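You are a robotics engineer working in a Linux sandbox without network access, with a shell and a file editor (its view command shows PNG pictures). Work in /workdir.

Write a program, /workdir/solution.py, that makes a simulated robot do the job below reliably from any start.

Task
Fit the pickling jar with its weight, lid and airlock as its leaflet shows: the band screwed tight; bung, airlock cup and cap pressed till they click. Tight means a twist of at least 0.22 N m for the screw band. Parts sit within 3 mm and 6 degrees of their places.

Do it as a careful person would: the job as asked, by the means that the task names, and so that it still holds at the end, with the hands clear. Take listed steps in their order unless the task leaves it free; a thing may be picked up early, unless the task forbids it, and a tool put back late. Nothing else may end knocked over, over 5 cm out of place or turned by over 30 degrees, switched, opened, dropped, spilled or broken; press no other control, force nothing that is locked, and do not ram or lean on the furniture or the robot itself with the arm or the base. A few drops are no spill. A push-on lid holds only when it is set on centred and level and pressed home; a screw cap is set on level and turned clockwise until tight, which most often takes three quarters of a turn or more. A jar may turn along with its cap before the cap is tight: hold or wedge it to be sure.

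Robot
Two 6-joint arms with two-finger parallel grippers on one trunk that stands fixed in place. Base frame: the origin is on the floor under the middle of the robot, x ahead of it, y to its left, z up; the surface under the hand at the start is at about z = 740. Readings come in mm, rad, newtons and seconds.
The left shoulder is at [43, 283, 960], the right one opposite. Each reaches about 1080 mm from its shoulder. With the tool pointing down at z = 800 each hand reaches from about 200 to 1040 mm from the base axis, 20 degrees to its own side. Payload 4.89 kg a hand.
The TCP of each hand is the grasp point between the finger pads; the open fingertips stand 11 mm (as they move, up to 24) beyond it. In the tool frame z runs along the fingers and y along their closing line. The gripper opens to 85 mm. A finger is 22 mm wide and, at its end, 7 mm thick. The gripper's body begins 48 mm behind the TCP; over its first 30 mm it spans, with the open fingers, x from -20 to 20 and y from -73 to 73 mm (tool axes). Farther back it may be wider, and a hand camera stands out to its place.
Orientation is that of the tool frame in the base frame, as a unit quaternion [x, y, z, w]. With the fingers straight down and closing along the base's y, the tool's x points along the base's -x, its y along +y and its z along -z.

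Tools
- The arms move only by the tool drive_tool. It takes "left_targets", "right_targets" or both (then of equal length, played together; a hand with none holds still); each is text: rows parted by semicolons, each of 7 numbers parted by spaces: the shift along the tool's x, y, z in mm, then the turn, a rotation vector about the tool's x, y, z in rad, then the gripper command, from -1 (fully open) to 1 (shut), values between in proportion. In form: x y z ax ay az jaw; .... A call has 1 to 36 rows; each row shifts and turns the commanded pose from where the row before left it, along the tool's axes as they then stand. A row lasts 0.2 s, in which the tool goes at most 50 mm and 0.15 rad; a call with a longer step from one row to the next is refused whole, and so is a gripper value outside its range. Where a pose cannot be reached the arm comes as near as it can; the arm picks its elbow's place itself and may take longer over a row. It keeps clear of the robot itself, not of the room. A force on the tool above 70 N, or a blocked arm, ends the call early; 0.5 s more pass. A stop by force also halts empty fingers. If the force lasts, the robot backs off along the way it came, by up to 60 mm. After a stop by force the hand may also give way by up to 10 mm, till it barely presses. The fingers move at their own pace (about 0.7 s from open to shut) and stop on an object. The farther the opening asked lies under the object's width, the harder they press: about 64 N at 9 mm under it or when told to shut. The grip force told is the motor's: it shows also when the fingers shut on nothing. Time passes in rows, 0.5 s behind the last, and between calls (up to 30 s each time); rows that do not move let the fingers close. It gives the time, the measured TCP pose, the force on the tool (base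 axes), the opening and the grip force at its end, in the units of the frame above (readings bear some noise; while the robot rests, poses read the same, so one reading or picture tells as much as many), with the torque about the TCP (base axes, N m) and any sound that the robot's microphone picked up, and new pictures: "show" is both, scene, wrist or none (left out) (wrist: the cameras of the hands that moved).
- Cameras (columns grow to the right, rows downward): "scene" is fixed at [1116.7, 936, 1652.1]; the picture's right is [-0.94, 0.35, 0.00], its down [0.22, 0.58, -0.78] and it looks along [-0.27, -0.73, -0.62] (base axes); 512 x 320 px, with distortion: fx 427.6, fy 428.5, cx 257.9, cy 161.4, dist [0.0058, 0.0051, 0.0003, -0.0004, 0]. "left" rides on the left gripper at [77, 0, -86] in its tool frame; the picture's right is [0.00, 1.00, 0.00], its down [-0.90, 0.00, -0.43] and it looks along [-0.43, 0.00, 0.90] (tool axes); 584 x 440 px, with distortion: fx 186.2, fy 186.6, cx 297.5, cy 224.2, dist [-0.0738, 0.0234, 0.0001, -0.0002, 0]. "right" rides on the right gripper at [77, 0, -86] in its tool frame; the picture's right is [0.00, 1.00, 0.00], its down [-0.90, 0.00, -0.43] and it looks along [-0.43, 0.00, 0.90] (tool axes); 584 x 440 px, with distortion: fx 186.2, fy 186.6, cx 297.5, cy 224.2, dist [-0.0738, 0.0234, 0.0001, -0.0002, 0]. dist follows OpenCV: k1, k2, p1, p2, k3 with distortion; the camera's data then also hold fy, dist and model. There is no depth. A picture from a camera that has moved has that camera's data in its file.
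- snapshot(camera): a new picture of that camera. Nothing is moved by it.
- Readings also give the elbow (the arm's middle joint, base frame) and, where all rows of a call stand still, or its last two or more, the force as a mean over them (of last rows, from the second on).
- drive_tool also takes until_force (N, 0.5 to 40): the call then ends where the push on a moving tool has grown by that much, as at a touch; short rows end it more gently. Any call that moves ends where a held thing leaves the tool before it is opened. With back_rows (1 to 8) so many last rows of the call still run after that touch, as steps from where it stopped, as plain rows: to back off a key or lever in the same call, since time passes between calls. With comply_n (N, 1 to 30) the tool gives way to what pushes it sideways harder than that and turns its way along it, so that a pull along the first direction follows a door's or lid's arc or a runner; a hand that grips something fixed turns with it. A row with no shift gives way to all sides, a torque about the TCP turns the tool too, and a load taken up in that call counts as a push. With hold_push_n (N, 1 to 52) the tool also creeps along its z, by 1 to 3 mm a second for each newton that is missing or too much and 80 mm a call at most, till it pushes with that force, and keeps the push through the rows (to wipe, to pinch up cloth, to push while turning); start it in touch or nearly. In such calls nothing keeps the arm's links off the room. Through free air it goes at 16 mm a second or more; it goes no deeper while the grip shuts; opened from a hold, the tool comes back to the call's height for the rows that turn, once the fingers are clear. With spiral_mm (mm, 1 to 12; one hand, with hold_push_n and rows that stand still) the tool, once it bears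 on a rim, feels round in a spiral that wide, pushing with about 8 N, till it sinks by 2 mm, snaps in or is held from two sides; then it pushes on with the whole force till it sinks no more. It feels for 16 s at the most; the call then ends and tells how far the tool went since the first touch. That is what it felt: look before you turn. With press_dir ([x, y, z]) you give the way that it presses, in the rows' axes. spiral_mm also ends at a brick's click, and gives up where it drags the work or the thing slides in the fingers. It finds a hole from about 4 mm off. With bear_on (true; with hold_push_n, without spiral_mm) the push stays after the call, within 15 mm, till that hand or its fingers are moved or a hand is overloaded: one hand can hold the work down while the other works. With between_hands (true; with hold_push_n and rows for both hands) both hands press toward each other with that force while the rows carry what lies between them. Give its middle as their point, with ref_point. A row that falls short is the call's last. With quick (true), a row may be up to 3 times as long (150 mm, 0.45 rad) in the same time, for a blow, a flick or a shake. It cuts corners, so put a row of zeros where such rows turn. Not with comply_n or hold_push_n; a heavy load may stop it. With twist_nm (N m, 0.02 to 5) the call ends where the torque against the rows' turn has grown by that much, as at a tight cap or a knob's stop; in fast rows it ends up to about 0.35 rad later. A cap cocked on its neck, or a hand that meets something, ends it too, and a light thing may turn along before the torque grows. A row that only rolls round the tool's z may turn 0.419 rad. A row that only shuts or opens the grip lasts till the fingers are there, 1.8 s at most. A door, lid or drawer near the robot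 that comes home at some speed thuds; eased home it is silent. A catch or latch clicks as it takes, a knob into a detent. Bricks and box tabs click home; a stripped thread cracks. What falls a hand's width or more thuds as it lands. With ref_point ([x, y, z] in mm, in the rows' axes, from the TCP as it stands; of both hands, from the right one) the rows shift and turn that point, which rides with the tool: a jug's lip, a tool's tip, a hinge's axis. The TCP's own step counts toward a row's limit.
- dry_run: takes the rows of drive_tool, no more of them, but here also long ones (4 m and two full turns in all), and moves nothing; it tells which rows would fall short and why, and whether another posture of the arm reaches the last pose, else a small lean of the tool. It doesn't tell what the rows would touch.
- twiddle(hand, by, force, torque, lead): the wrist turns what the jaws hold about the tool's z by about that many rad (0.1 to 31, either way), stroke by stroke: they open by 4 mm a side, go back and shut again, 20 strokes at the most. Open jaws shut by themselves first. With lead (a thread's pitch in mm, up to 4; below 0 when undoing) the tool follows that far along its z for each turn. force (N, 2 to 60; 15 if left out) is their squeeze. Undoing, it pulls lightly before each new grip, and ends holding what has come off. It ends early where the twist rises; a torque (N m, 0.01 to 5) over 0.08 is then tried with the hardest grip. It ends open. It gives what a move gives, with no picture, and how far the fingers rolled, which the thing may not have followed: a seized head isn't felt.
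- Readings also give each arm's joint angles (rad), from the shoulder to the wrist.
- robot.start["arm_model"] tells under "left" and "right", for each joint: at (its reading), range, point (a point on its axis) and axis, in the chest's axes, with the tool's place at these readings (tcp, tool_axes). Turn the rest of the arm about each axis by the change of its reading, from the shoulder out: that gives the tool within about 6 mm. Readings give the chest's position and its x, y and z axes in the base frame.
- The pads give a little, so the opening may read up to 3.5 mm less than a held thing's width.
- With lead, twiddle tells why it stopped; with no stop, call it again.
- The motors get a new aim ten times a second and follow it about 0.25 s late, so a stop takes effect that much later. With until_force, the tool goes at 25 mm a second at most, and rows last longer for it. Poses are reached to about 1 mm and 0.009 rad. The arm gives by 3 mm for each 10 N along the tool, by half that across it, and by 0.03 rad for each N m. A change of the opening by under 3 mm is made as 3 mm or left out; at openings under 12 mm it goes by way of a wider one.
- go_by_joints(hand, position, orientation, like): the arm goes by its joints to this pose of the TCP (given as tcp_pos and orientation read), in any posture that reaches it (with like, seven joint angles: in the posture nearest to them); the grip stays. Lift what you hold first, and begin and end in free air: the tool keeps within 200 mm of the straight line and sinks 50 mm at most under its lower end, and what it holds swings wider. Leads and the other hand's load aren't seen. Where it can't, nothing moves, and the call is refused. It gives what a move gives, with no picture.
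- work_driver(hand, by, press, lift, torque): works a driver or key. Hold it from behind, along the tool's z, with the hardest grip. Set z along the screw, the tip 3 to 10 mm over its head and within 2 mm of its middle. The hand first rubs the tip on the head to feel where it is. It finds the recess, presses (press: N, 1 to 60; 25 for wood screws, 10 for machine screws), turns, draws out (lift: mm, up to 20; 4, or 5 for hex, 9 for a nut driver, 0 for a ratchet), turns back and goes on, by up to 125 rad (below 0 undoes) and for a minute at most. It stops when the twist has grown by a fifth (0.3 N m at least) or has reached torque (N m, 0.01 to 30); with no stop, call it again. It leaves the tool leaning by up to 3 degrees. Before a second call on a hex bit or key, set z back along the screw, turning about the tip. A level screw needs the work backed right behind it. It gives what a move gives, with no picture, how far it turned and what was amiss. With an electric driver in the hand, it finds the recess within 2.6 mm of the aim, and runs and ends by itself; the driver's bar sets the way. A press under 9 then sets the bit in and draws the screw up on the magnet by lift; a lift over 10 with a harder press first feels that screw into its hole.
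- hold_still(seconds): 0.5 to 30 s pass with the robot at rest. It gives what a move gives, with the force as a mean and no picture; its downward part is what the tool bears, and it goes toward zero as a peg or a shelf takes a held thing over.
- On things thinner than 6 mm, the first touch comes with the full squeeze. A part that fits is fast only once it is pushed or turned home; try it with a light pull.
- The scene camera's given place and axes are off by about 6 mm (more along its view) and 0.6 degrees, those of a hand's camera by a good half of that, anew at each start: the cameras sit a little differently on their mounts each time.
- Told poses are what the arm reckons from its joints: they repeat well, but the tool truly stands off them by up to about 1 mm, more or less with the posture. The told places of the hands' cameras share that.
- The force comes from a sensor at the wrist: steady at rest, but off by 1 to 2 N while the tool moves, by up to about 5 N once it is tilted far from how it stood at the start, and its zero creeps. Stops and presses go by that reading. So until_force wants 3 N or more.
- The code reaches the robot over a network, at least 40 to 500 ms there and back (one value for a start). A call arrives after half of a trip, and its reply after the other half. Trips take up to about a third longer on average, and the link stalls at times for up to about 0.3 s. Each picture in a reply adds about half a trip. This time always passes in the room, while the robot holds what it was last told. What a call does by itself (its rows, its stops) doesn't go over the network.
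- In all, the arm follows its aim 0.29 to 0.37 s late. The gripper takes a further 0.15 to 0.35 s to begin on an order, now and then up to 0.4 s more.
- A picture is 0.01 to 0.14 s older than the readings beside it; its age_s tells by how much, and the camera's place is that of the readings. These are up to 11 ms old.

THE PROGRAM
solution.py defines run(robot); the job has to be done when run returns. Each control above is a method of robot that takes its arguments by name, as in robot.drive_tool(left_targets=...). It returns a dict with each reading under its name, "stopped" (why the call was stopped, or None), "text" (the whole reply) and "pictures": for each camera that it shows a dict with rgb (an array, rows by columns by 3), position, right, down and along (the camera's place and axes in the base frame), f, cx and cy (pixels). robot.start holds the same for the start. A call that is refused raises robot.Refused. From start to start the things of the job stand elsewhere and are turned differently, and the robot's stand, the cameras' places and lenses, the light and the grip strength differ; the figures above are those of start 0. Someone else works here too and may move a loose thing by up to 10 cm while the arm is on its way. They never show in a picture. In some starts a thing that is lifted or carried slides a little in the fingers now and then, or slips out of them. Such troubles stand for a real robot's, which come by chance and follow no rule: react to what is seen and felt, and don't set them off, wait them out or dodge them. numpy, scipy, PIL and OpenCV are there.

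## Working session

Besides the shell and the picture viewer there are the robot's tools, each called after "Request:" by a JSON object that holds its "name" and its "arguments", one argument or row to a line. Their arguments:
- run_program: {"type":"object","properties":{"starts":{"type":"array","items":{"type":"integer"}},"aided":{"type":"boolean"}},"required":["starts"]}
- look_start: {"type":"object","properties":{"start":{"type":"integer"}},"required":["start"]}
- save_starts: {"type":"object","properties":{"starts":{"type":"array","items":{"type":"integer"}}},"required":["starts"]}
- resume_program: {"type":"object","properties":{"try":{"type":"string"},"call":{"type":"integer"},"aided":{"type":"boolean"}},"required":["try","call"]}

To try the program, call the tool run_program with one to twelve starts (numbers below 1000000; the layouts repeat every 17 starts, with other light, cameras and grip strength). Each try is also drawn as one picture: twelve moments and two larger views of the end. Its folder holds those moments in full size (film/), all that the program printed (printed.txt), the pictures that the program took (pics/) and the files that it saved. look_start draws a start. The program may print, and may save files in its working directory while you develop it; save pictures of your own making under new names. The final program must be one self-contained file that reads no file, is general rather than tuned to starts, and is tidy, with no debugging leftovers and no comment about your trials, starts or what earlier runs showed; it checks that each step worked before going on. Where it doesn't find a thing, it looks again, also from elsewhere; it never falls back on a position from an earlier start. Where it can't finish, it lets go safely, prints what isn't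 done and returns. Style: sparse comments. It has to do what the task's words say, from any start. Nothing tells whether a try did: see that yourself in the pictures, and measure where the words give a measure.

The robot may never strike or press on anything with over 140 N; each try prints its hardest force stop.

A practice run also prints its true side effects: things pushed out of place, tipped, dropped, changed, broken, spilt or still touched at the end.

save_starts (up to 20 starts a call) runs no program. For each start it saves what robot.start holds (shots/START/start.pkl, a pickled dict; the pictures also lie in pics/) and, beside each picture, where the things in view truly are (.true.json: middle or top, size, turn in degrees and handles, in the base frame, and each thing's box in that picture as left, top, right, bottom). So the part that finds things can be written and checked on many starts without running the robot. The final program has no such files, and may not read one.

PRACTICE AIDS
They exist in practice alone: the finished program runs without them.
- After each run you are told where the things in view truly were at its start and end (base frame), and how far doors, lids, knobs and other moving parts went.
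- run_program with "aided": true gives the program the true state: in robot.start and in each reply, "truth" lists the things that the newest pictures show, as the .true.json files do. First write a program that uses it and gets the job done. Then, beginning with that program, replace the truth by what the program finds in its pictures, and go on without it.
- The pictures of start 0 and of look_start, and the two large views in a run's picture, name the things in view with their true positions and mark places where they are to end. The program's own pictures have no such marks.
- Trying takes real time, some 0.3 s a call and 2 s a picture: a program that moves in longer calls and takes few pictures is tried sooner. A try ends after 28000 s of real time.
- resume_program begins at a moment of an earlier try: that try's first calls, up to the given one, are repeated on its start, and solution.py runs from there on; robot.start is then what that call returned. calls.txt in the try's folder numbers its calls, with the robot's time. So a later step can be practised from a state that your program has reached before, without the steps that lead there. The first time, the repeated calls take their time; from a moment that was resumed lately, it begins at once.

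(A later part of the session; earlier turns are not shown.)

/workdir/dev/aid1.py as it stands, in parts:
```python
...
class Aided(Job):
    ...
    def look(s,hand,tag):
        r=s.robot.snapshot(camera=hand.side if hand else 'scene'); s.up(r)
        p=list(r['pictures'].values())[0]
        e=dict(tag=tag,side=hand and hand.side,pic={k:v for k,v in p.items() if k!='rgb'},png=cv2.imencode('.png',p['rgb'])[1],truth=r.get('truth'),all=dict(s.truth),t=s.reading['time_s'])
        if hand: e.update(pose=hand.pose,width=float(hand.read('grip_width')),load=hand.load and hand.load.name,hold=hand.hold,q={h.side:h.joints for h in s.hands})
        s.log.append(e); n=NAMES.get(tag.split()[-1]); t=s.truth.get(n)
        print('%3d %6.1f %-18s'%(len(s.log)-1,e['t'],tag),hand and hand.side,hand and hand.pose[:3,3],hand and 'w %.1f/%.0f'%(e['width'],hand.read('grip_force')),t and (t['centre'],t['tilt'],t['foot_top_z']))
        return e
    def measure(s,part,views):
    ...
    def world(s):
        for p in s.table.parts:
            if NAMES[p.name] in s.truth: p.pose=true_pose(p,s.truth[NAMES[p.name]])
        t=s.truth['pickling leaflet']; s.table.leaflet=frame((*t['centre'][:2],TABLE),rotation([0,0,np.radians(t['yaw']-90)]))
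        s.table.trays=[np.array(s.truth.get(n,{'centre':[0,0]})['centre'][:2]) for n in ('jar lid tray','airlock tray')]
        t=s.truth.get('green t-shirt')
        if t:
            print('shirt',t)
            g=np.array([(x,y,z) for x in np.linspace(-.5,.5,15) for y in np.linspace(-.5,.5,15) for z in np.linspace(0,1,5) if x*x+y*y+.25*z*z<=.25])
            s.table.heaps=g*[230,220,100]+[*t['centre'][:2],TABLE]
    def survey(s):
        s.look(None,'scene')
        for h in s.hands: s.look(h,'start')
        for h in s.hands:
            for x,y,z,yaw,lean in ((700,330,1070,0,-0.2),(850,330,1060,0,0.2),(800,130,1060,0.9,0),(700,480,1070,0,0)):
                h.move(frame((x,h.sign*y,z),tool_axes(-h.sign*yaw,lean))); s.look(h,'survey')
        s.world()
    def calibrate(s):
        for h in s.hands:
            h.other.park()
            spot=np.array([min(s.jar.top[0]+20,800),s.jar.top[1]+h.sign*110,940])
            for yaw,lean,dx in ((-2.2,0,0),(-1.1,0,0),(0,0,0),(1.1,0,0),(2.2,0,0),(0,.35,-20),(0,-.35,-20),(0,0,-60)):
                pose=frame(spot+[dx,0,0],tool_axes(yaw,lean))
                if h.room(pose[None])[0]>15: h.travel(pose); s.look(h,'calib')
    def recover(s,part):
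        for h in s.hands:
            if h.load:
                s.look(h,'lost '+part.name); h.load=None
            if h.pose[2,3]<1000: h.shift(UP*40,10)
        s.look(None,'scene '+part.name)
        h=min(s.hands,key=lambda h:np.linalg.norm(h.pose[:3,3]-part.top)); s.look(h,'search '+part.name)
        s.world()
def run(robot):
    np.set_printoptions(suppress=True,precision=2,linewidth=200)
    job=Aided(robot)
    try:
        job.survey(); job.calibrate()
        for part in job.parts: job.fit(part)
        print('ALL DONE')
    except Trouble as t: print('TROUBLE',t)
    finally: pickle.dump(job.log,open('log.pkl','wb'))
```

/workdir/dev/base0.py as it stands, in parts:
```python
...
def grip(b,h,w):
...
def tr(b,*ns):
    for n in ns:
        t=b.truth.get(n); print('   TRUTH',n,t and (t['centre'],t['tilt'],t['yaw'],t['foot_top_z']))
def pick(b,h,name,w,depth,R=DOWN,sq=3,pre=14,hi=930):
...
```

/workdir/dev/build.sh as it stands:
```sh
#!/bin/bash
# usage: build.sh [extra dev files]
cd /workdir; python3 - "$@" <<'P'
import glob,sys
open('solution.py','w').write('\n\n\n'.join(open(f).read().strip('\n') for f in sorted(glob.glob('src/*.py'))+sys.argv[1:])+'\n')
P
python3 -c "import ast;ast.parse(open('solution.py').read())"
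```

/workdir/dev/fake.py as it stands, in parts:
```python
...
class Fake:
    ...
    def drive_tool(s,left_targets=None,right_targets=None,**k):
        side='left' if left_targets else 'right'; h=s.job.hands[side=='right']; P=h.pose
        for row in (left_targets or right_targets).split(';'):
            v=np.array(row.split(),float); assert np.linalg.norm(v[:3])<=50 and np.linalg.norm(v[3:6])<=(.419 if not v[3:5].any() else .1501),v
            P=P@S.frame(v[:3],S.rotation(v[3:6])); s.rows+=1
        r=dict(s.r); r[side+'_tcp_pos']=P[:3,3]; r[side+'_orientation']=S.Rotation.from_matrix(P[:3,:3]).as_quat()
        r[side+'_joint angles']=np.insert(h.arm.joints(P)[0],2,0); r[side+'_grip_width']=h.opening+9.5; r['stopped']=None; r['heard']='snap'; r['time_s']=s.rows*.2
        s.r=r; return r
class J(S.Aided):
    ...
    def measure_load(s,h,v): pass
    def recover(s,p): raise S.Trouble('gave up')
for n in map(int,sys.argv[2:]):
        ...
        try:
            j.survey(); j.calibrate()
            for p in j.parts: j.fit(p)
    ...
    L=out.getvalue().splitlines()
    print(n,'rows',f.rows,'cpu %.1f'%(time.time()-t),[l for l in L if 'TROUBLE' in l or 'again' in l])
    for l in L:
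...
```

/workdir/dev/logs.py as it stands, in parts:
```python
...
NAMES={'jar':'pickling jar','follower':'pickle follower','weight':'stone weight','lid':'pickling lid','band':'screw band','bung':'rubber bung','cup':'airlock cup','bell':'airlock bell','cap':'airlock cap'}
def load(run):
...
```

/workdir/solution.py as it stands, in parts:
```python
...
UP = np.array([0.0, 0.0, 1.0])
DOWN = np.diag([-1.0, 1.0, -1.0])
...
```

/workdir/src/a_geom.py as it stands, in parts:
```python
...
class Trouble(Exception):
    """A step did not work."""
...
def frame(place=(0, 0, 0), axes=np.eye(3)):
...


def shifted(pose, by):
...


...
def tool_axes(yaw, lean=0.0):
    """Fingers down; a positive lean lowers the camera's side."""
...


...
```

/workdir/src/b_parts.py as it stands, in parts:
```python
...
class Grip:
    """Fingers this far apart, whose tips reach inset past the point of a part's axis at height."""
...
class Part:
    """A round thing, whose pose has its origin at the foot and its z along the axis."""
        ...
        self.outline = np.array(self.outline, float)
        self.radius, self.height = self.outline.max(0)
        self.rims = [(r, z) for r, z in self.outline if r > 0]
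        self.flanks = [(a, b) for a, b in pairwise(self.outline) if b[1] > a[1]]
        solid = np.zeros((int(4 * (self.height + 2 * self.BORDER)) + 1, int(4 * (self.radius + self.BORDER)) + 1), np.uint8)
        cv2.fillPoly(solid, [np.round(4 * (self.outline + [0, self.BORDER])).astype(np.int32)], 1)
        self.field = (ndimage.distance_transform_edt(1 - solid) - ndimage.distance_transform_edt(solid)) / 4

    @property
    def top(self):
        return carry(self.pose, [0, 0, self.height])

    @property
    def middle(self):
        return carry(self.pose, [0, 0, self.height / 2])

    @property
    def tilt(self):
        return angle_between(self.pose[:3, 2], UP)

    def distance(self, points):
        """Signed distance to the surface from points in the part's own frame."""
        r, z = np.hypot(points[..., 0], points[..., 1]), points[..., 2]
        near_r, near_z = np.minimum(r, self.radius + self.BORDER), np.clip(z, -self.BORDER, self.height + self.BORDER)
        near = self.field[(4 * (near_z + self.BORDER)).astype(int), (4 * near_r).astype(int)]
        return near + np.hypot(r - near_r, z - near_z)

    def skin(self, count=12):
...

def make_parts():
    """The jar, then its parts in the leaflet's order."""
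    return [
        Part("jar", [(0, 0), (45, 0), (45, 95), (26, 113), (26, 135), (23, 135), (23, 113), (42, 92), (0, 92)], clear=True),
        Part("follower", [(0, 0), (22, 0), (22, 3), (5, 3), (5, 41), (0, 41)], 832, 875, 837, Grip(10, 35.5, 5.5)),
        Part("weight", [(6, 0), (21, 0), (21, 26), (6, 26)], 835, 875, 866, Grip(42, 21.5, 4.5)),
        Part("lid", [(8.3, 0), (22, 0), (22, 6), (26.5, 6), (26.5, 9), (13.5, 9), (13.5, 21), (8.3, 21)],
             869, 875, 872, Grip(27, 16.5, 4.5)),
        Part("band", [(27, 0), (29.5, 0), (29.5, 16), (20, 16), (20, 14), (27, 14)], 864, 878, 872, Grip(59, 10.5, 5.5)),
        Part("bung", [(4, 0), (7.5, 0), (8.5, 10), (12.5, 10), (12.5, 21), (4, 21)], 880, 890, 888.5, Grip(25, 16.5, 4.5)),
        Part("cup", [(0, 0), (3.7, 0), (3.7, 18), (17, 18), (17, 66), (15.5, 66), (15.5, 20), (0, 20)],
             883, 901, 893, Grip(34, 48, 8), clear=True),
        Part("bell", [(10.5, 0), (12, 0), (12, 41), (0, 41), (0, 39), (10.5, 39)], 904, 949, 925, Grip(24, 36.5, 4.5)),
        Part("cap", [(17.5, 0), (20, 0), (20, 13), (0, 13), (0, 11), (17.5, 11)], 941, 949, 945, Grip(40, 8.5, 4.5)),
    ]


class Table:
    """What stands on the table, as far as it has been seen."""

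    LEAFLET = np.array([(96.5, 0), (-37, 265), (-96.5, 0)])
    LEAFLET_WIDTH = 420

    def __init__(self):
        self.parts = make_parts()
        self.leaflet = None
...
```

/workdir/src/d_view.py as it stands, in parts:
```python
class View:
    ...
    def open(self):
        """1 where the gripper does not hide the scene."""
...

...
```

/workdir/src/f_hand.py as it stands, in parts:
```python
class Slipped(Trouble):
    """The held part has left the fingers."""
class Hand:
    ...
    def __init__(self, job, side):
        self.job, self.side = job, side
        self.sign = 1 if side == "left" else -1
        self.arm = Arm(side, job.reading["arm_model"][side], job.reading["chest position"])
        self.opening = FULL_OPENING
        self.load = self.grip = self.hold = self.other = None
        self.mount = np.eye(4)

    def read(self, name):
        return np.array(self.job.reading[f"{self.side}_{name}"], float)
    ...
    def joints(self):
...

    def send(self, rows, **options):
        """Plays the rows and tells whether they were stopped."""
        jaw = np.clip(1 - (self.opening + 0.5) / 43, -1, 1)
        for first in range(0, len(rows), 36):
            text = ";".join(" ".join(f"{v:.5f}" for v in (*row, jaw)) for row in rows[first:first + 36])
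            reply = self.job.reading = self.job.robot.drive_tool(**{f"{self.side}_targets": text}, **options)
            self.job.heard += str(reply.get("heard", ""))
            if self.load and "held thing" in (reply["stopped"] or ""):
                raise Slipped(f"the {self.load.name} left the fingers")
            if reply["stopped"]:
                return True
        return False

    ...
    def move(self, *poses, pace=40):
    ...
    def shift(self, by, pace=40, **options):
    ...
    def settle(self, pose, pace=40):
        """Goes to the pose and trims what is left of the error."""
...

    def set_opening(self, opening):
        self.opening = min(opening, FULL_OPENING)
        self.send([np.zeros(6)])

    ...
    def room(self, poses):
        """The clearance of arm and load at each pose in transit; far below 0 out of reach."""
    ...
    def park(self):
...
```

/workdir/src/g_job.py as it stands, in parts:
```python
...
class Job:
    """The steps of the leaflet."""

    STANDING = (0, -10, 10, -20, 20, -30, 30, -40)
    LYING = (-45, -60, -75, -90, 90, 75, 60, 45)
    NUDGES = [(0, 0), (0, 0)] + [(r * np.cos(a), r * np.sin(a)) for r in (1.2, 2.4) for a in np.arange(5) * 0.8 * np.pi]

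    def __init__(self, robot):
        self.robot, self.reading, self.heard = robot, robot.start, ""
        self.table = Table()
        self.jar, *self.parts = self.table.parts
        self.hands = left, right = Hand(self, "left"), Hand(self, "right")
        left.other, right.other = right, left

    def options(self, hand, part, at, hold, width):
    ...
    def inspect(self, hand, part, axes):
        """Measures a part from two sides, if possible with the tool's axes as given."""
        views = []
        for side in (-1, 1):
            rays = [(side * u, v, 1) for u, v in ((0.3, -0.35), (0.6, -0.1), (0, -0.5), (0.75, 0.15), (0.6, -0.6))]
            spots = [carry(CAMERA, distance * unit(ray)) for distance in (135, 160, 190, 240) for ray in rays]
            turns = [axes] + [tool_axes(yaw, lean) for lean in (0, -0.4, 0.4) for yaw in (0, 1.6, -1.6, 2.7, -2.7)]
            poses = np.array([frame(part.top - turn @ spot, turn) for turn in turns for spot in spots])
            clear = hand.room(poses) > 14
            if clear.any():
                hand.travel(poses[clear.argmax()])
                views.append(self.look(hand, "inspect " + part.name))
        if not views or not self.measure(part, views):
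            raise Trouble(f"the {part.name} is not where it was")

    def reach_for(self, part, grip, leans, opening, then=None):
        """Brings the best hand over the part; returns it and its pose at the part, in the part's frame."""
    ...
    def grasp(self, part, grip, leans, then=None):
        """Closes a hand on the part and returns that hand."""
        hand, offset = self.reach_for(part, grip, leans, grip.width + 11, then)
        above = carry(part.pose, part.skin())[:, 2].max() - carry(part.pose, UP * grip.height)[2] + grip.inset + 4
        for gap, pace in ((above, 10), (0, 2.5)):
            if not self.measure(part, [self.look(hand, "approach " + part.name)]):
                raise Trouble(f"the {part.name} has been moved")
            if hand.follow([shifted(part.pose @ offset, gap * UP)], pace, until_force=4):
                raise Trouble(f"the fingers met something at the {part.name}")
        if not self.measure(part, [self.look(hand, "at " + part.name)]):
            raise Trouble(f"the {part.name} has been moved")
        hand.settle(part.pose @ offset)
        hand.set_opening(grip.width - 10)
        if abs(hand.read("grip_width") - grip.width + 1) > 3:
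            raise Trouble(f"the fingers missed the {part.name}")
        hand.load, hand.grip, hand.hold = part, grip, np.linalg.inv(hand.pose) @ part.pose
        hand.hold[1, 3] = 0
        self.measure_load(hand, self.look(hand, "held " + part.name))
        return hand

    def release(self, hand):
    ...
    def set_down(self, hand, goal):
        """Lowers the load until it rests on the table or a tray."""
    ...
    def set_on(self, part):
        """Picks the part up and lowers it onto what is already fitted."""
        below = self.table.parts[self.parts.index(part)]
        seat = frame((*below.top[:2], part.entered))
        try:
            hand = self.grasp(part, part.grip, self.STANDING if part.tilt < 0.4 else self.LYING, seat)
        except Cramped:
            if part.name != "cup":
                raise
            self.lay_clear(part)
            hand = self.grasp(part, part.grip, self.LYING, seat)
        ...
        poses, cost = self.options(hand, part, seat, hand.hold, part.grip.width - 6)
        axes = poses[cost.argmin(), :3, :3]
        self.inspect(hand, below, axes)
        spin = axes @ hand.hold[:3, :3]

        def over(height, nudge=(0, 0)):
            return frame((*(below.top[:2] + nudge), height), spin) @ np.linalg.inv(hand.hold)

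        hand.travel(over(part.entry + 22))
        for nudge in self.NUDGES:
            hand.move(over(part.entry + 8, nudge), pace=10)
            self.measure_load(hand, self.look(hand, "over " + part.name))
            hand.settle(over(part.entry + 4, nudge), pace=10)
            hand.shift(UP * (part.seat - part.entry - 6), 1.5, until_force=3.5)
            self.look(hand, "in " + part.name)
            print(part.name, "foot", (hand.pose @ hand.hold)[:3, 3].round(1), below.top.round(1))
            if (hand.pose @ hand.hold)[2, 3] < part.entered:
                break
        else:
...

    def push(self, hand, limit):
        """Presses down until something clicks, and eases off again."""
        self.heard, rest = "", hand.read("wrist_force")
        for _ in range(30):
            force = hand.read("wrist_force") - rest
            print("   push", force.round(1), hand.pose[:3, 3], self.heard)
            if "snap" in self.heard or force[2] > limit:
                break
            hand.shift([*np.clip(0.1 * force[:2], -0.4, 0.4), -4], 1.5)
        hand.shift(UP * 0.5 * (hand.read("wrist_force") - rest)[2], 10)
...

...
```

View /workdir/v/m1.png

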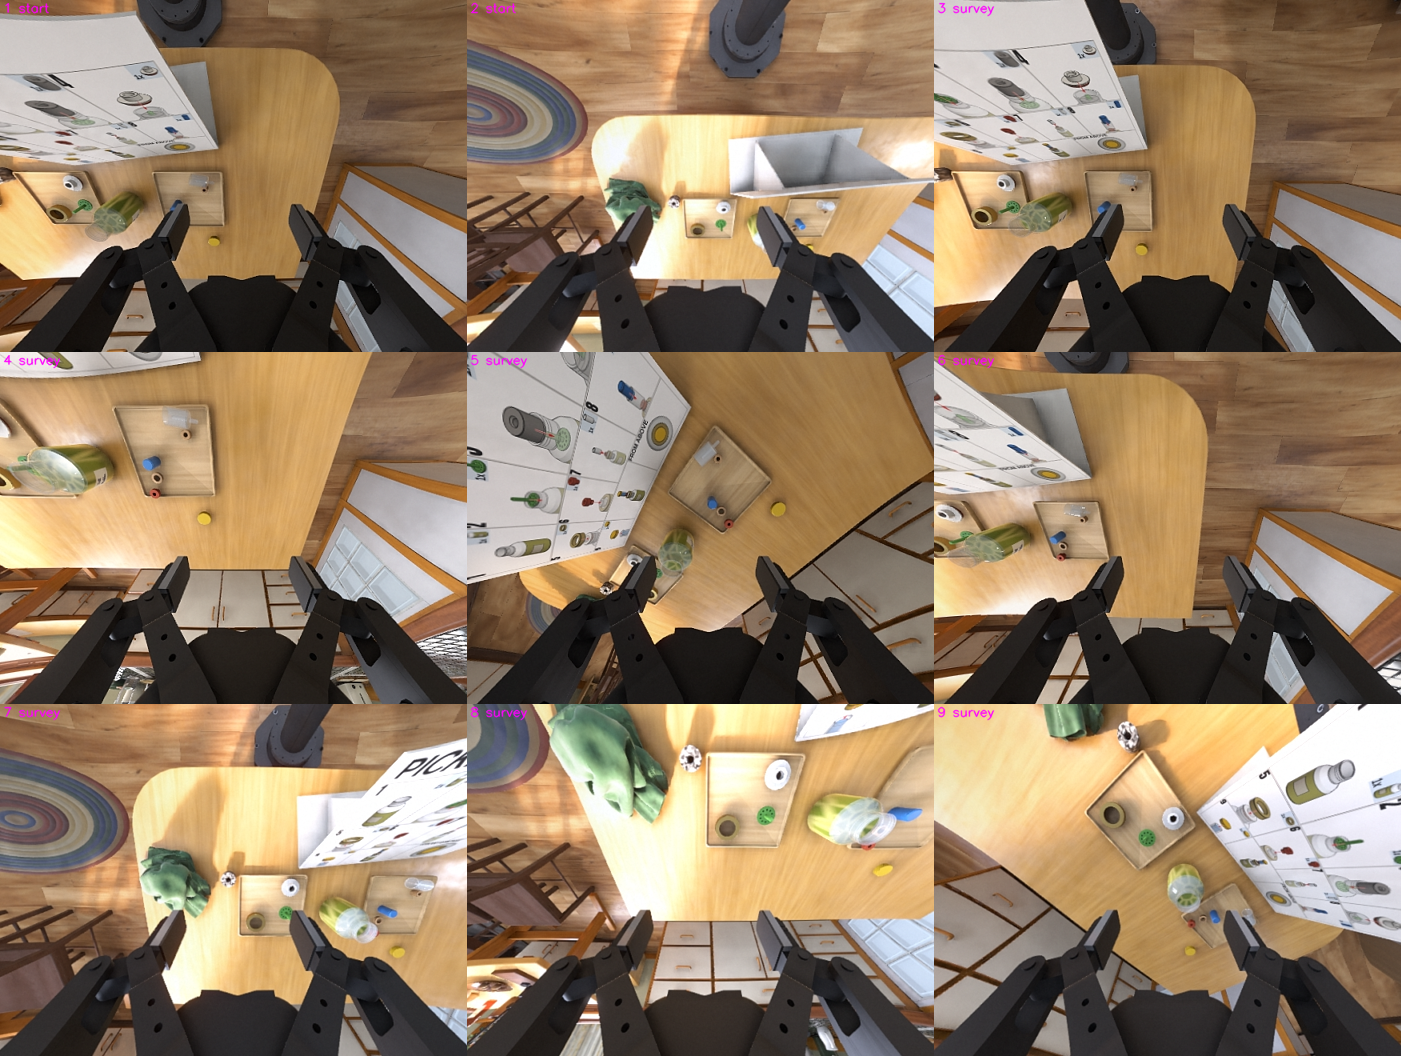

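View /workdir/start0/pics/000_scene.png

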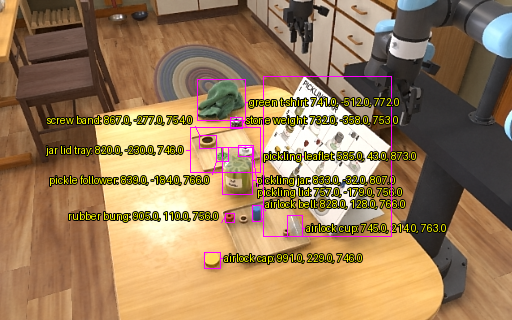

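```bash
cd /workdir && for r in 102 103 111; do echo == $r; python3 - <<E
import sys; sys.path.insert(0,'dev')
from logs import *
L=load('013_start$r'); last=None
for i,e in enumerate(L):
    T=e['all']; s=[(T[NAMES[n]]['centre'],T[NAMES[n]]['tilt']) for n in ('jar','follower','weight') if NAMES[n] in T]
    if e['tag'] in ('in follower','over weight','in weight','in lid','over lid','in band') or (e['tag'] in('inspect weight','inspect follower') and s!=last and len(s)==3 and s[1][0][2]>840): print(i,e['tag'],s,e['pose'][:3,3].round(1))
    last=s
E
done; grep -n "turned" runs/013_start1*/printed.txt | cut -c1-200; cat runs/013_start111/printed.txt | tail -25 | cut -c1-220
```

```text
== 102
== 103
36 in follower [([682.0, -64.0, 807.0], 0), ([681.0, -64.0, 853.0], 0), ([677.0, -352.0, 759.0], 0)] [680.6 -64.4 886.5]
37 inspect follower [([682.0, -64.0, 807.0], 0), ([681.0, -64.0, 852.0], 0), ([677.0, -352.0, 759.0], 0)] [744.  -27.1 915.6]
45 inspect follower [([682.0, -64.0, 807.0], 0), ([681.0, -64.0, 852.0], 0), ([735.0, -15.0, 889.0], 0)] [735.6 -15.6 915.3]
46 inspect follower [([682.0, -64.0, 807.0], 0), ([681.0, -64.0, 852.0], 0), ([749.0, -90.0, 891.0], 0)] [749.4 -89.7 916.5]
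47 over weight [([682.0, -64.0, 807.0], 0), ([681.0, -64.0, 852.0], 0), ([682.0, -63.0, 896.0], 0)] [681.9 -63.4 921.5]
48 in weight [([682.0, -64.0, 807.0], 0), ([681.0, -64.0, 852.0], 0), ([681.0, -64.0, 871.0], 0)] [681.1 -64.  897.4]
49 inspect weight [([682.0, -64.0, 807.0], 0), ([681.0, -65.0, 852.0], 0), ([681.0, -66.0, 849.0], 0)] [736.8 -16.8 904.3]
59 over lid [([682.0, -64.0, 807.0], 0), ([681.0, -65.0, 852.0], 0), ([681.0, -66.0, 849.0], 0)] [681.6 -65.1 920.2]
60 in lid [([682.0, -64.0, 807.0], 0), ([681.0, -65.0, 852.0], 0), ([681.0, -67.0, 849.0], 0)] [681.3 -65.2 905.4]
72 in band [([681.0, -65.0, 807.0], 0), ([680.0, -66.0, 852.0], 0), ([679.0, -68.0, 849.0], 0)] [680.9 -65.6 887.5]
== 111
35 in follower [([830.0, 107.0, 807.0], 0), ([829.0, 107.0, 853.0], 0), ([774.0, -271.0, 753.0], 0)] [827.4 105.6 886.4]
36 inspect follower [([830.0, 107.0, 807.0], 0), ([829.0, 107.0, 852.0], 0), ([774.0, -271.0, 753.0], 0)] [759.7 143.  895.4]
44 inspect follower [([830.0, 107.0, 807.0], 0), ([829.0, 107.0, 852.0], 0), ([762.0, 70.0, 878.0], 1)] [758.8  69.9 904. ]
45 inspect follower [([830.0, 107.0, 807.0], 0), ([829.0, 107.0, 852.0], 0), ([762.0, 145.0, 878.0], 1)] [759.6 144.5 904.5]
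46 over weight [([830.0, 107.0, 807.0], 0), ([829.0, 107.0, 852.0], 0), ([829.0, 107.0, 896.0], 0)] [826.7 107.3 922.4]
47 in weight [([830.0, 107.0, 807.0], 0), ([829.0, 107.0, 852.0], 0), ([828.0, 108.0, 873.0], 0)] [826.  107.6 899.2]
48 inspect weight [([830.0, 107.0, 807.0], 0), ([831.0, 108.0, 852.0], 0), ([832.0, 110.0, 849.0], 0)] [759.5  71.3 893.4]
58 over lid [([830.0, 107.0, 807.0], 0), ([831.0, 108.0, 852.0], 0), ([832.0, 110.0, 849.0], 0)] [832.  110.1 918. ]
59 in lid [([830.0, 107.0, 807.0], 0), ([831.0, 108.0, 852.0], 0), ([832.0, 110.0, 849.0], 0)] [832.5 110.3 910.3]
60 over lid [([830.0, 107.0, 807.0], 0), ([831.0, 108.0, 852.0], 0), ([832.0, 110.0, 849.0], 0)] [832.1 108.8 917.9]
61 in lid [([830.0, 107.0, 807.0], 0), ([831.0, 108.0, 852.0], 0), ([832.0, 110.0, 849.0], 0)] [831.9 109.8 909.3]
62 over lid [([830.0, 107.0, 807.0], 0), ([831.0, 108.0, 852.0], 0), ([832.0, 110.0, 849.0], 0)] [833.6 109.8 918.2]
63 in lid [([830.0, 107.0, 807.0], 0), ([831.0, 108.0, 852.0], 0), ([832.0, 110.0, 849.0], 0)] [833.6 109.8 910.4]
64 over lid [([830.0, 107.0, 807.0], 0), ([831.0, 108.0, 852.0], 0), ([832.0, 110.0, 849.0], 0)] [831.8 111.4 918.3]
65 in lid [([830.0, 107.0, 807.0], 0), ([831.0, 108.0, 852.0], 0), ([832.0, 110.0, 849.0], 0)] [831.3 110.6 910.1]
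66 over lid [([830.0, 107.0, 807.0], 0), ([831.0, 108.0, 852.0], 0), ([832.0, 110.0, 849.0], 0)] [832.6 109.1 917.9]
67 in lid [([830.0, 107.0, 807.0], 0), ([831.0, 108.0, 852.0], 0), ([832.0, 110.0, 849.0], 0)] [832.4 108.6 909.2]
68 over lid [([830.0, 107.0, 807.0], 0), ([831.0, 108.0, 852.0], 0), ([832.0, 110.0, 849.0], 0)] [833.1 112.  918.6]
69 in lid [([830.0, 107.0, 807.0], 0), ([831.0, 108.0, 852.0], 0), ([832.0, 110.0, 849.0], 0)] [832.3 110.  910. ]
70 over lid [([830.0, 107.0, 807.0], 0), ([831.0, 108.0, 852.0], 0), ([832.0, 110.0, 849.0], 0)] [831.6 110.  918.3]
71 in lid [([830.0, 107.0, 807.0], 0), ([831.0, 108.0, 852.0], 0), ([832.0, 110.0, 849.0], 0)] [832.  109.7 909.6]
72 over lid [([830.0, 107.0, 807.0], 0), ([831.0, 108.0, 852.0], 0), ([832.0, 110.0, 849.0], 0)] [834.5 109.9 918.5]
73 in lid [([830.0, 107.0, 807.0], 0), ([831.0, 108.0, 852.0], 0), ([832.0, 110.0, 849.0], 0)] [834.9 109.9 910.4]
74 over lid [([830.0, 107.0, 807.0], 0), ([831.0, 108.0, 852.0], 0), ([832.0, 110.0, 849.0], 0)] [829.9 111.1 917.4]
75 in lid [([830.0, 107.0, 807.0], 0), ([831.0, 108.0, 852.0], 0), ([832.0, 110.0, 849.0], 0)] [830.5 111.3 910.3]
76 over lid [([830.0, 107.0, 807.0], 0), ([831.0, 108.0, 852.0], 0), ([832.0, 110.0, 849.0], 0)] [832.9 107.6 918.2]
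77 in lid [([830.0, 107.0, 807.0], 0), ([831.0, 108.0, 852.0], 0), ([832.0, 110.0, 849.0], 0)] [833.1 107.9 909.4]
78 over lid [([830.0, 107.0, 807.0], 0), ([831.0, 108.0, 852.0], 0), ([832.0, 110.0, 849.0], 0)] [833.6 112.1 918.2]
79 in lid [([830.0, 107.0, 807.0], 0), ([831.0, 108.0, 852.0], 0), ([832.0, 110.0, 849.0], 0)] [833.5 111.9 910.4]
80 over lid [([830.0, 107.0, 807.0], 0), ([831.0, 108.0, 852.0], 0), ([832.0, 110.0, 849.0], 0)] [829.7 109.1 917.8]
81 in lid [([830.0, 107.0, 807.0], 0), ([831.0, 108.0, 852.0], 0), ([832.0, 110.0, 849.0], 0)] [830.  107.7 904.1]
93 in band [([829.0, 108.0, 808.0], 0), ([831.0, 108.0, 852.0], 0), ([831.0, 110.0, 849.0], 0)] [829.  107.3 892.8]
runs/013_start103/printed.txt:98:   turned 2.689 2.705 False [-0.3  0.1  0.4] [0.   0.01 0.03] [680.4 -64.6 891.9]
runs/013_start103/printed.txt:99:   turned 5.65 2.738 True [0.4 0.4 1.5] [ 0.02  0.04 -0.18] [679.4 -65.1 888.5]
runs/013_start111/printed.txt:142:   turned 3.075 -2.775 False [ 0.5  0.5 -0.1] [-0.12  0.06  0.03] [829.9 107.7 891.7]
runs/013_start111/printed.txt:143:   turned 5.651 -2.433 True [-0.1  0.7  1.5] [-0.08  0.   -0.14] [829.2 108.4 888.8]
112  452.0 inspect bung       left [833.2 247.3 833.6] w 36.1/0 ([907.0, 252.0, 756.0], 0, [746.0, 767.0])
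113  454.1 approach bung      left [906.8 251.1 826.7] w 36.1/0 ([907.0, 252.0, 756.0], 0, [746.0, 767.0])
114  456.6 approach bung      left [907.8 251.7 794.3] w 36.1/0 ([907.0, 252.0, 756.0], 0, [746.0, 767.0])
115  458.9 at bung            left [906.4 252.1 782.6] w 36.1/0 ([907.0, 252.0, 756.0], 0, [746.0, 767.0])
Trying again: the fingers missed the bung
116  464.9 scene bung         None None None ([907.0, 252.0, 796.0], 0, [785.0, 806.0])
117  464.9 search bung        left [907.1 252.  821.7] w 17.2/13 ([907.0, 252.0, 796.0], 0, [785.0, 806.0])
shirt {'name': 'green t-shirt', 'centre': [741.0, -412.0, 772.0], 'corners': [[785.0, -313.0, 742.0], [641.0, -483.0, 743.0], [690.0, -513.0, 744.0], [858.0, -365.0, 748.0]], 'top_z': 851.0, 'own_corners': [[745.0, -491.
118  469.4 inspect bung       left [881.9 183.1 849.4] w 36.1/0 ([905.0, 234.0, 758.0], 90, [741.0, 775.0])
119  472.0 inspect bung       left [836.  238.6 848.7] w 36.1/0 ([905.0, 234.0, 758.0], 90, [741.0, 775.0])
   CHANGED bung [ -1.8  -7.5 -27. ]
Trying again: the bung is not where it was
120  474.4 scene bung         None None None ([905.0, 234.0, 758.0], 90, [741.0, 775.0])
121  474.4 search bung        left [835.7 238.9 889.5] w 36.1/0 ([905.0, 234.0, 758.0], 90, [741.0, 775.0])
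shirt {'name': 'green t-shirt', 'centre': [741.0, -412.0, 772.0], 'corners': [[785.0, -313.0, 742.0], [641.0, -483.0, 743.0], [690.0, -513.0, 744.0], [858.0, -365.0, 748.0]], 'top_z': 851.0, 'own_corners': [[745.0, -491.
122  481.9 inspect bung       left [934.6 306.3 801.3] w 36.1/0 ([905.0, 234.0, 758.0], 90, [741.0, 775.0])
123  487.8 inspect bung       left [781.3 190.9 861.2] w 36.1/0 ([905.0, 234.0, 758.0], 90, [741.0, 775.0])
124  496.6 approach bung      left [903.6 223.3 820.7] w 36.1/0 ([905.0, 234.0, 758.0], 90, [741.0, 775.0])
125  498.7 approach bung      left [905.1 222.9 798.9] w 36.1/0 ([905.0, 234.0, 758.0], 90, [741.0, 775.0])
126  501.7 at bung            left [905.4 222.9 776.2] w 36.1/0 ([905.0, 234.0, 758.0], 90, [741.0, 775.0])
Trying again: the fingers missed the bung
127  509.4 scene bung         None None None ([905.0, 234.0, 796.0], 90, [780.0, 813.0])
128  509.4 search bung        left [905.1 223.1 816. ] w 17.7/13 ([905.0, 234.0, 796.0], 90, [779.0, 813.0])
shirt {'name': 'green t-shirt', 'centre': [741.0, -412.0, 772.0], 'corners': [[785.0, -313.0, 742.0], [641.0, -483.0, 743.0], [690.0, -513.0, 744.0], [858.0, -365.0, 748.0]], 'top_z': 851.0, 'own_corners': [[745.0, -491.
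TROUBLE the bung is not fitted
```

```bash
cd /workdir && python3 - <<'E'
import re
s=open('src/b_parts.py').read()
a=s.index('def make_parts'); b=s.index('class Table')
s=s[:a]+'''def make_parts():
    """The jar, then its parts in the leaflet's order."""
    return [
        Part("jar", [(0, 0), (45, 0), (45, 88), (26.5, 112), (26.5, 135), (23.5, 135), (23.5, 112), (42, 88), (0, 88)], clear=True),
        Part("follower", [(0, 0), (22, 0), (22, 3), (5, 3), (5, 40.5), (0, 40.5)], 832, 875, 837, Grip(10, 35.5, 5.5)),
        Part("weight", [(6.2, 0), (21, 0), (21, 26), (6.2, 26)], 836, 875, 866, Grip(42, 21.5, 4.5)),
        Part("lid", [(7.8, 0), (22, 0), (22, 6), (26.5, 6), (26.5, 8.3), (13.3, 8.3), (13.3, 21), (7.8, 21)],
             869, 875, 872, Grip(26.6, 16.5, 4.5)),
        Part("band", [(27, 0), (29.2, 0), (29.2, 16), (19.8, 16), (19.8, 14), (27, 14)], 864, 878, 872, Grip(58.5, 10.5, 5.5)),
        Part("bung", [(4.2, 0), (7.5, 0), (8.5, 10), (12.3, 10), (12.3, 21), (4.2, 21)], 880, 890, 888.5, Grip(24.6, 16.5, 4.5)),
        Part("cup", [(0, 0), (3.7, 0), (3.7, 18), (17, 18), (17, 66), (15.5, 66), (15.5, 20), (0, 20)],
             883, 901, 893, Grip(34, 48, 8), clear=True),
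        Part("bell", [(10.5, 0), (12, 0), (12, 41), (0, 41), (0, 39), (10.5, 39)], 904, 949, 925, Grip(24, 36.5, 4.5)),
        Part("cap", [(17.5, 0), (20, 0), (20, 13), (0, 13), (0, 11), (17.5, 11)], 941, 949, 945, Grip(40, 8.5, 4.5)),
    ]


'''+s[b:]
open('src/b_parts.py','w').write(s)

s=open('src/g_job.py').read()
s=s.replace('''        self.jar, *self.parts = self.table.parts
''','''        self.jar, *self.parts = self.table.parts
        self.follower, self.weight, self.lid, self.band, self.bung, self.cup, self.bell, self.cap = self.parts
        self.base = dict(zip(self.parts, [self.jar] * 3 + [self.lid] * 2 + [self.bung] + [self.cup] * 2))
''')
s=s.replace('''        hand.set_opening(grip.width - 10)
        if abs(hand.read("grip_width") - grip.width + 1) > 3:
''','''        hand.tare()
        hand.set_opening(grip.width - 10)
        if not hand.opening + 1.2 < hand.read("grip_width") < grip.width + 2.5:
''')
s=s.replace('below = self.table.parts[self.parts.index(part)]','below = self.base[part]')
s=s.replace('''        hand.travel(over(part.entry + 22))
''','''        hand.travel(over(part.entry + 22))
        self.heard = ""
''')
a=s.index('    def push(self')
s=s[:a]+'''    def centre_weight(self):
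        """Takes the follower by its stem and moves it, with the weight, onto the jar's axis."""
        for _ in range(3):
            offsets = np.array([(part.middle - self.jar.top) * [1, 1, 0] for part in (self.follower, self.weight)])
            print("   centre", offsets.round(1).tolist())
            if np.linalg.norm(offsets, axis=1).max() < 1.5:
                break
            hand = self.grasp(self.follower, Grip(10, 37, 4), (0, -10, 10))
            hand.shift(2.5 * UP)
            hand.settle(shifted(hand.pose, (self.jar.top - (hand.pose @ hand.hold)[:3, 3] + (offsets[0] - offsets[1]) / 2) * [1, 1, 0]))
            hand.shift(-3.5 * UP, 1, until_force=3.5)
            self.release(hand)
            self.inspect(hand, self.weight, hand.pose[:3, :3])
            self.measure(self.follower, self.views)

    def click_home(self, hand):
        """Presses down until something clicks, and eases off again."""
        for _ in range(24):
            print("   push", hand.force.round(1), hand.pose[:3, 3], self.heard)
            if "snap" in self.heard or hand.force[2] > 53:
                break
            hand.shift([*np.clip(0.1 * hand.force[:2], -0.4, 0.4), -3], 1.5)
        hand.bear(0)

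    def press_top(self, part):
        hand, offset = self.reach_for(part, Grip(0, part.height + 1, 0), (0, -10, 10, -20, 20), 0)
        hand.settle(shifted(part.pose @ offset, 6 * UP), 10)
        hand.tare()
        hand.shift(-16 * UP, 1.5, until_force=3.5)
        self.click_home(hand)
        hand.shift(25 * UP, 12)
        self.inspect(hand, part, hand.pose[:3, :3])
        if "snap" not in self.heard:
            raise Trouble(f"the {part.name} did not click")

    def press_held(self, part):
        hand = self.grasp(part, part.grip, (0, -10, 10, -20, 20))
        self.click_home(hand)
        self.release(hand)
        self.inspect(hand, part, hand.pose[:3, :3])
        if "snap" not in self.heard:
            raise Trouble(f"the {part.name} did not click")

    def screw(self, band):
        """Turns the band home, bearing down on it so that the jar stays put."""
        hand = self.grasp(band, band.grip, (0,))
        turned = 0
        while turned < 14 and hand.torque[2] < self.TIGHT:
            travel = 2.8 - hand.arm.inward * hand.joints[5]
            if travel < 0.3:
                hand.bear(0)
                hand.load = None
                hand.set_opening(band.grip.width + 10)
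                hand.send([(0, 0, 0, 0, 0, (travel - 5.6) / 16)] * 16)
                hand.set_opening(band.grip.width - 10)
                hand.load = band
                continue
            hand.bear(self.BEAR)
            snug = hand.torque[2] > 0.14
            step, count = (0.03, 1) if snug else (0.06, min(int(travel / 0.06), 12))
            before = hand.joints[5]
            stopped = hand.send([(0, 0, step * 4 / 2 / np.pi, 0, 0, step)] * count, **({} if snug else {"twist_nm": 0.15}))
            turned += max(abs(hand.joints[5] - before), 0.03)
            print("   turned %.2f" % turned, stopped, hand.force, hand.torque, hand.pose[:3, 3], self.heard)
            if snug or stopped:
                self.look(hand, "screw jar")
        hand.bear(0)
        print("   eased", hand.force, hand.torque)
        self.release(hand)
        self.inspect(hand, band, hand.pose[:3, :3])

    def let_go(self):
        """Puts back what is held, opens the fingers and lifts the hands."""
        for hand in self.hands:
            if hand.load and hand.read("grip_width") > hand.opening + 1.2:
                self.set_down(hand, hand.load.pose)
            elif hand.pose[2, 3] < 1000:
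                hand.load = None
                if hand.read("grip_force") > 3:
                    hand.set_opening(hand.read("grip_width") + 9)
                hand.shift(45 * UP, 12)

    def persist(self, step, part):
        for attempt in range(5):
            try:
                return step(part)
            except Trouble as trouble:
                print("Trying again:", trouble)
                self.let_go()
                self.search(part)
        raise Trouble(f"the {part.name} is not fitted")

    def fit(self, part):
        self.persist(self.set_on, part)
        fasten = {"weight": lambda part: self.centre_weight(), "band": self.screw, "bung": self.press_top, "cup": self.press_held, "cap": self.press_top}
        if part.name in fasten:
            self.persist(fasten[part.name], part)
'''
s=s.replace('''        if not views or not self.measure(part, views):''','''        self.views = views
        if not views or not self.measure(part, views):''')
s=s.replace('''    STANDING =''','''    TIGHT, BEAR = 0.45, 20
    STANDING =''')
open('src/g_job.py','w').write(s)

s=open('src/f_hand.py').read()
s=s.replace('''    def send(self''','''    @property
    def force(self):
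        return self.read("wrist_force") - self.zero[0]

    @property
    def torque(self):
        return self.read("torque") - self.zero[1]

    def tare(self):
        self.zero = self.read("wrist_force"), self.read("torque")

    def send(self''')
s=s.replace('''    def set_opening''','''    def bear(self, force):
        """Moves up or down until the hand presses with that force."""
        for _ in range(6):
            missing = force - self.force[2]
            if abs(missing) < 2 + force / 10:
                break
            self.shift(-0.48 * missing * UP, 3)

    def set_opening''')
s=s.replace('''        self.mount = np.eye(4)
''','''        self.mount = np.eye(4)
        self.tare()
''')
s=s.replace('''            if self.load and "held thing" in (reply["stopped"] or ""):
                raise Slipped(f"the {self.load.name} left the fingers")''','''            if self.load and "held thing" in (reply["stopped"] or ""):
                part, self.load = self.load, None
                raise Slipped(f"the {part.name} left the fingers")''')
open('src/f_hand.py','w').write(s)

s=open('dev/aid1.py').read()
a=s.index('    def survey(s)')
s=s[:a]+'''    def survey(s):
        s.look(None,'scene')
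        for h in s.hands: s.look(h,'start')
        for h in s.hands:
            h.move(shifted(h.pose,UP*max(1080-h.pose[2,3],0)),frame((720,h.sign*330,1090),tool_axes(0,-0.15))); s.look(h,'high')
            h.move(frame((860,h.sign*330,1080),tool_axes(0,0.15))); s.look(h,'high')
        s.world()
        for h in s.hands:
            for x,y,z,yaw,lean in ((800,260,960,2.2,0),(800,260,960,1.1,0),(800,260,960,0,0),(800,260,960,-1.1,0),(800,260,960,-2.2,0),(780,120,970,0,-0.2),(900,160,950,0,0.35),(780,410,950,0,0)):
                pose=frame((x,h.sign*y,z),tool_axes(h.sign*yaw,lean))
                if h.room(pose[None])[0]>15: h.travel(pose); s.look(h,'survey')
                else: print('skip',x,y,z,yaw,lean)
            h.park()
        s.world()
    def search(s,part):
        s.look(None,'scene '+part.name); s.world()
        h=min(s.hands,key=lambda h:np.linalg.norm(h.pose[:3,3]-part.top))
        for dy in (-70,70):
            pose=frame((min(part.top[0]+50,880),part.top[1]+dy,980),DOWN)
            if h.room(pose[None])[0]>15: h.travel(pose); s.look(h,'search '+part.name)
        s.world()
def run(robot):
    import contextlib
    np.set_printoptions(suppress=True,precision=2,linewidth=200)
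    job=Aided(robot); end='?'
    k=int(abs(robot.start['pictures']['scene']['f'])*10)%3
    job.TIGHT,job.BEAR=[(0.45,20),(0.6,28),(1.0,40)][k]
    with open('log.txt','w') as f, contextlib.redirect_stdout(f):
        print('TIGHT',job.TIGHT,job.BEAR)
        try:
            job.survey()
            for part in job.parts: job.fit(part)
            for h in job.hands: h.park()
            job.look(None,'end'); end='ALL DONE'
        except Trouble as t: end='TROUBLE %s'%t
        except Exception:
            import traceback; end=traceback.format_exc()
        print(end)
    pickle.dump(job.log,open('log.pkl','wb')); print(end[-300:])
'''
s=s.replace("            print('shirt',t)\n","")
s=s.replace("t and (t['centre'],t['tilt'],t['foot_top_z']))","t and (t['centre'],t['tilt'],t['yaw'],t['foot_top_z']))")
open('dev/aid1.py','w').write(s)
s=open('dev/fake.py').read()
s=s.replace("j.survey(); j.calibrate()","j.survey()").replace("def recover(s,p)","def screw(s,p): pass\n    def search(s,p)").replace("r[side+'_grip_width']=h.opening+9.5","r[side+'_grip_width']=h.opening+9.5; r[side+'_grip_force']=0").replace("'TROUBLE' in l or","'TROUBLE' in l or 'skip' in l or")
open('dev/fake.py','w').write(s)
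E
dev/build.sh dev/aid1.py && (python3 dev/fake.py q 0 1 2 3 4 5 6 7 8 > /tmp/f1 2>&1 & python3 dev/fake.py q 9 10 11 12 13 14 15 16 > /tmp/f2 2>&1; wait; grep -h -v heading /tmp/f1 /tmp/f2)
```

```text
0 rows 1491 cpu 10.4 []
1 rows 1129 cpu 10.0 []
2 rows 1076 cpu 10.1 []
3 rows 1111 cpu 8.2 []
4 rows 1206 cpu 6.9 []
5 rows 1026 cpu 6.3 []
6 rows 1035 cpu 4.2 []
7 rows 1264 cpu 4.7 []
8 rows 1120 cpu 6.8 []
9 rows 1441 cpu 8.0 []
10 rows 1200 cpu 7.3 []
11 rows 1181 cpu 7.8 []
12 rows 1160 cpu 7.6 []
13 rows 1099 cpu 6.9 []
14 rows 1435 cpu 7.9 []
15 rows 1144 cpu 8.2 []
16 rows 1140 cpu 10.1 []
```

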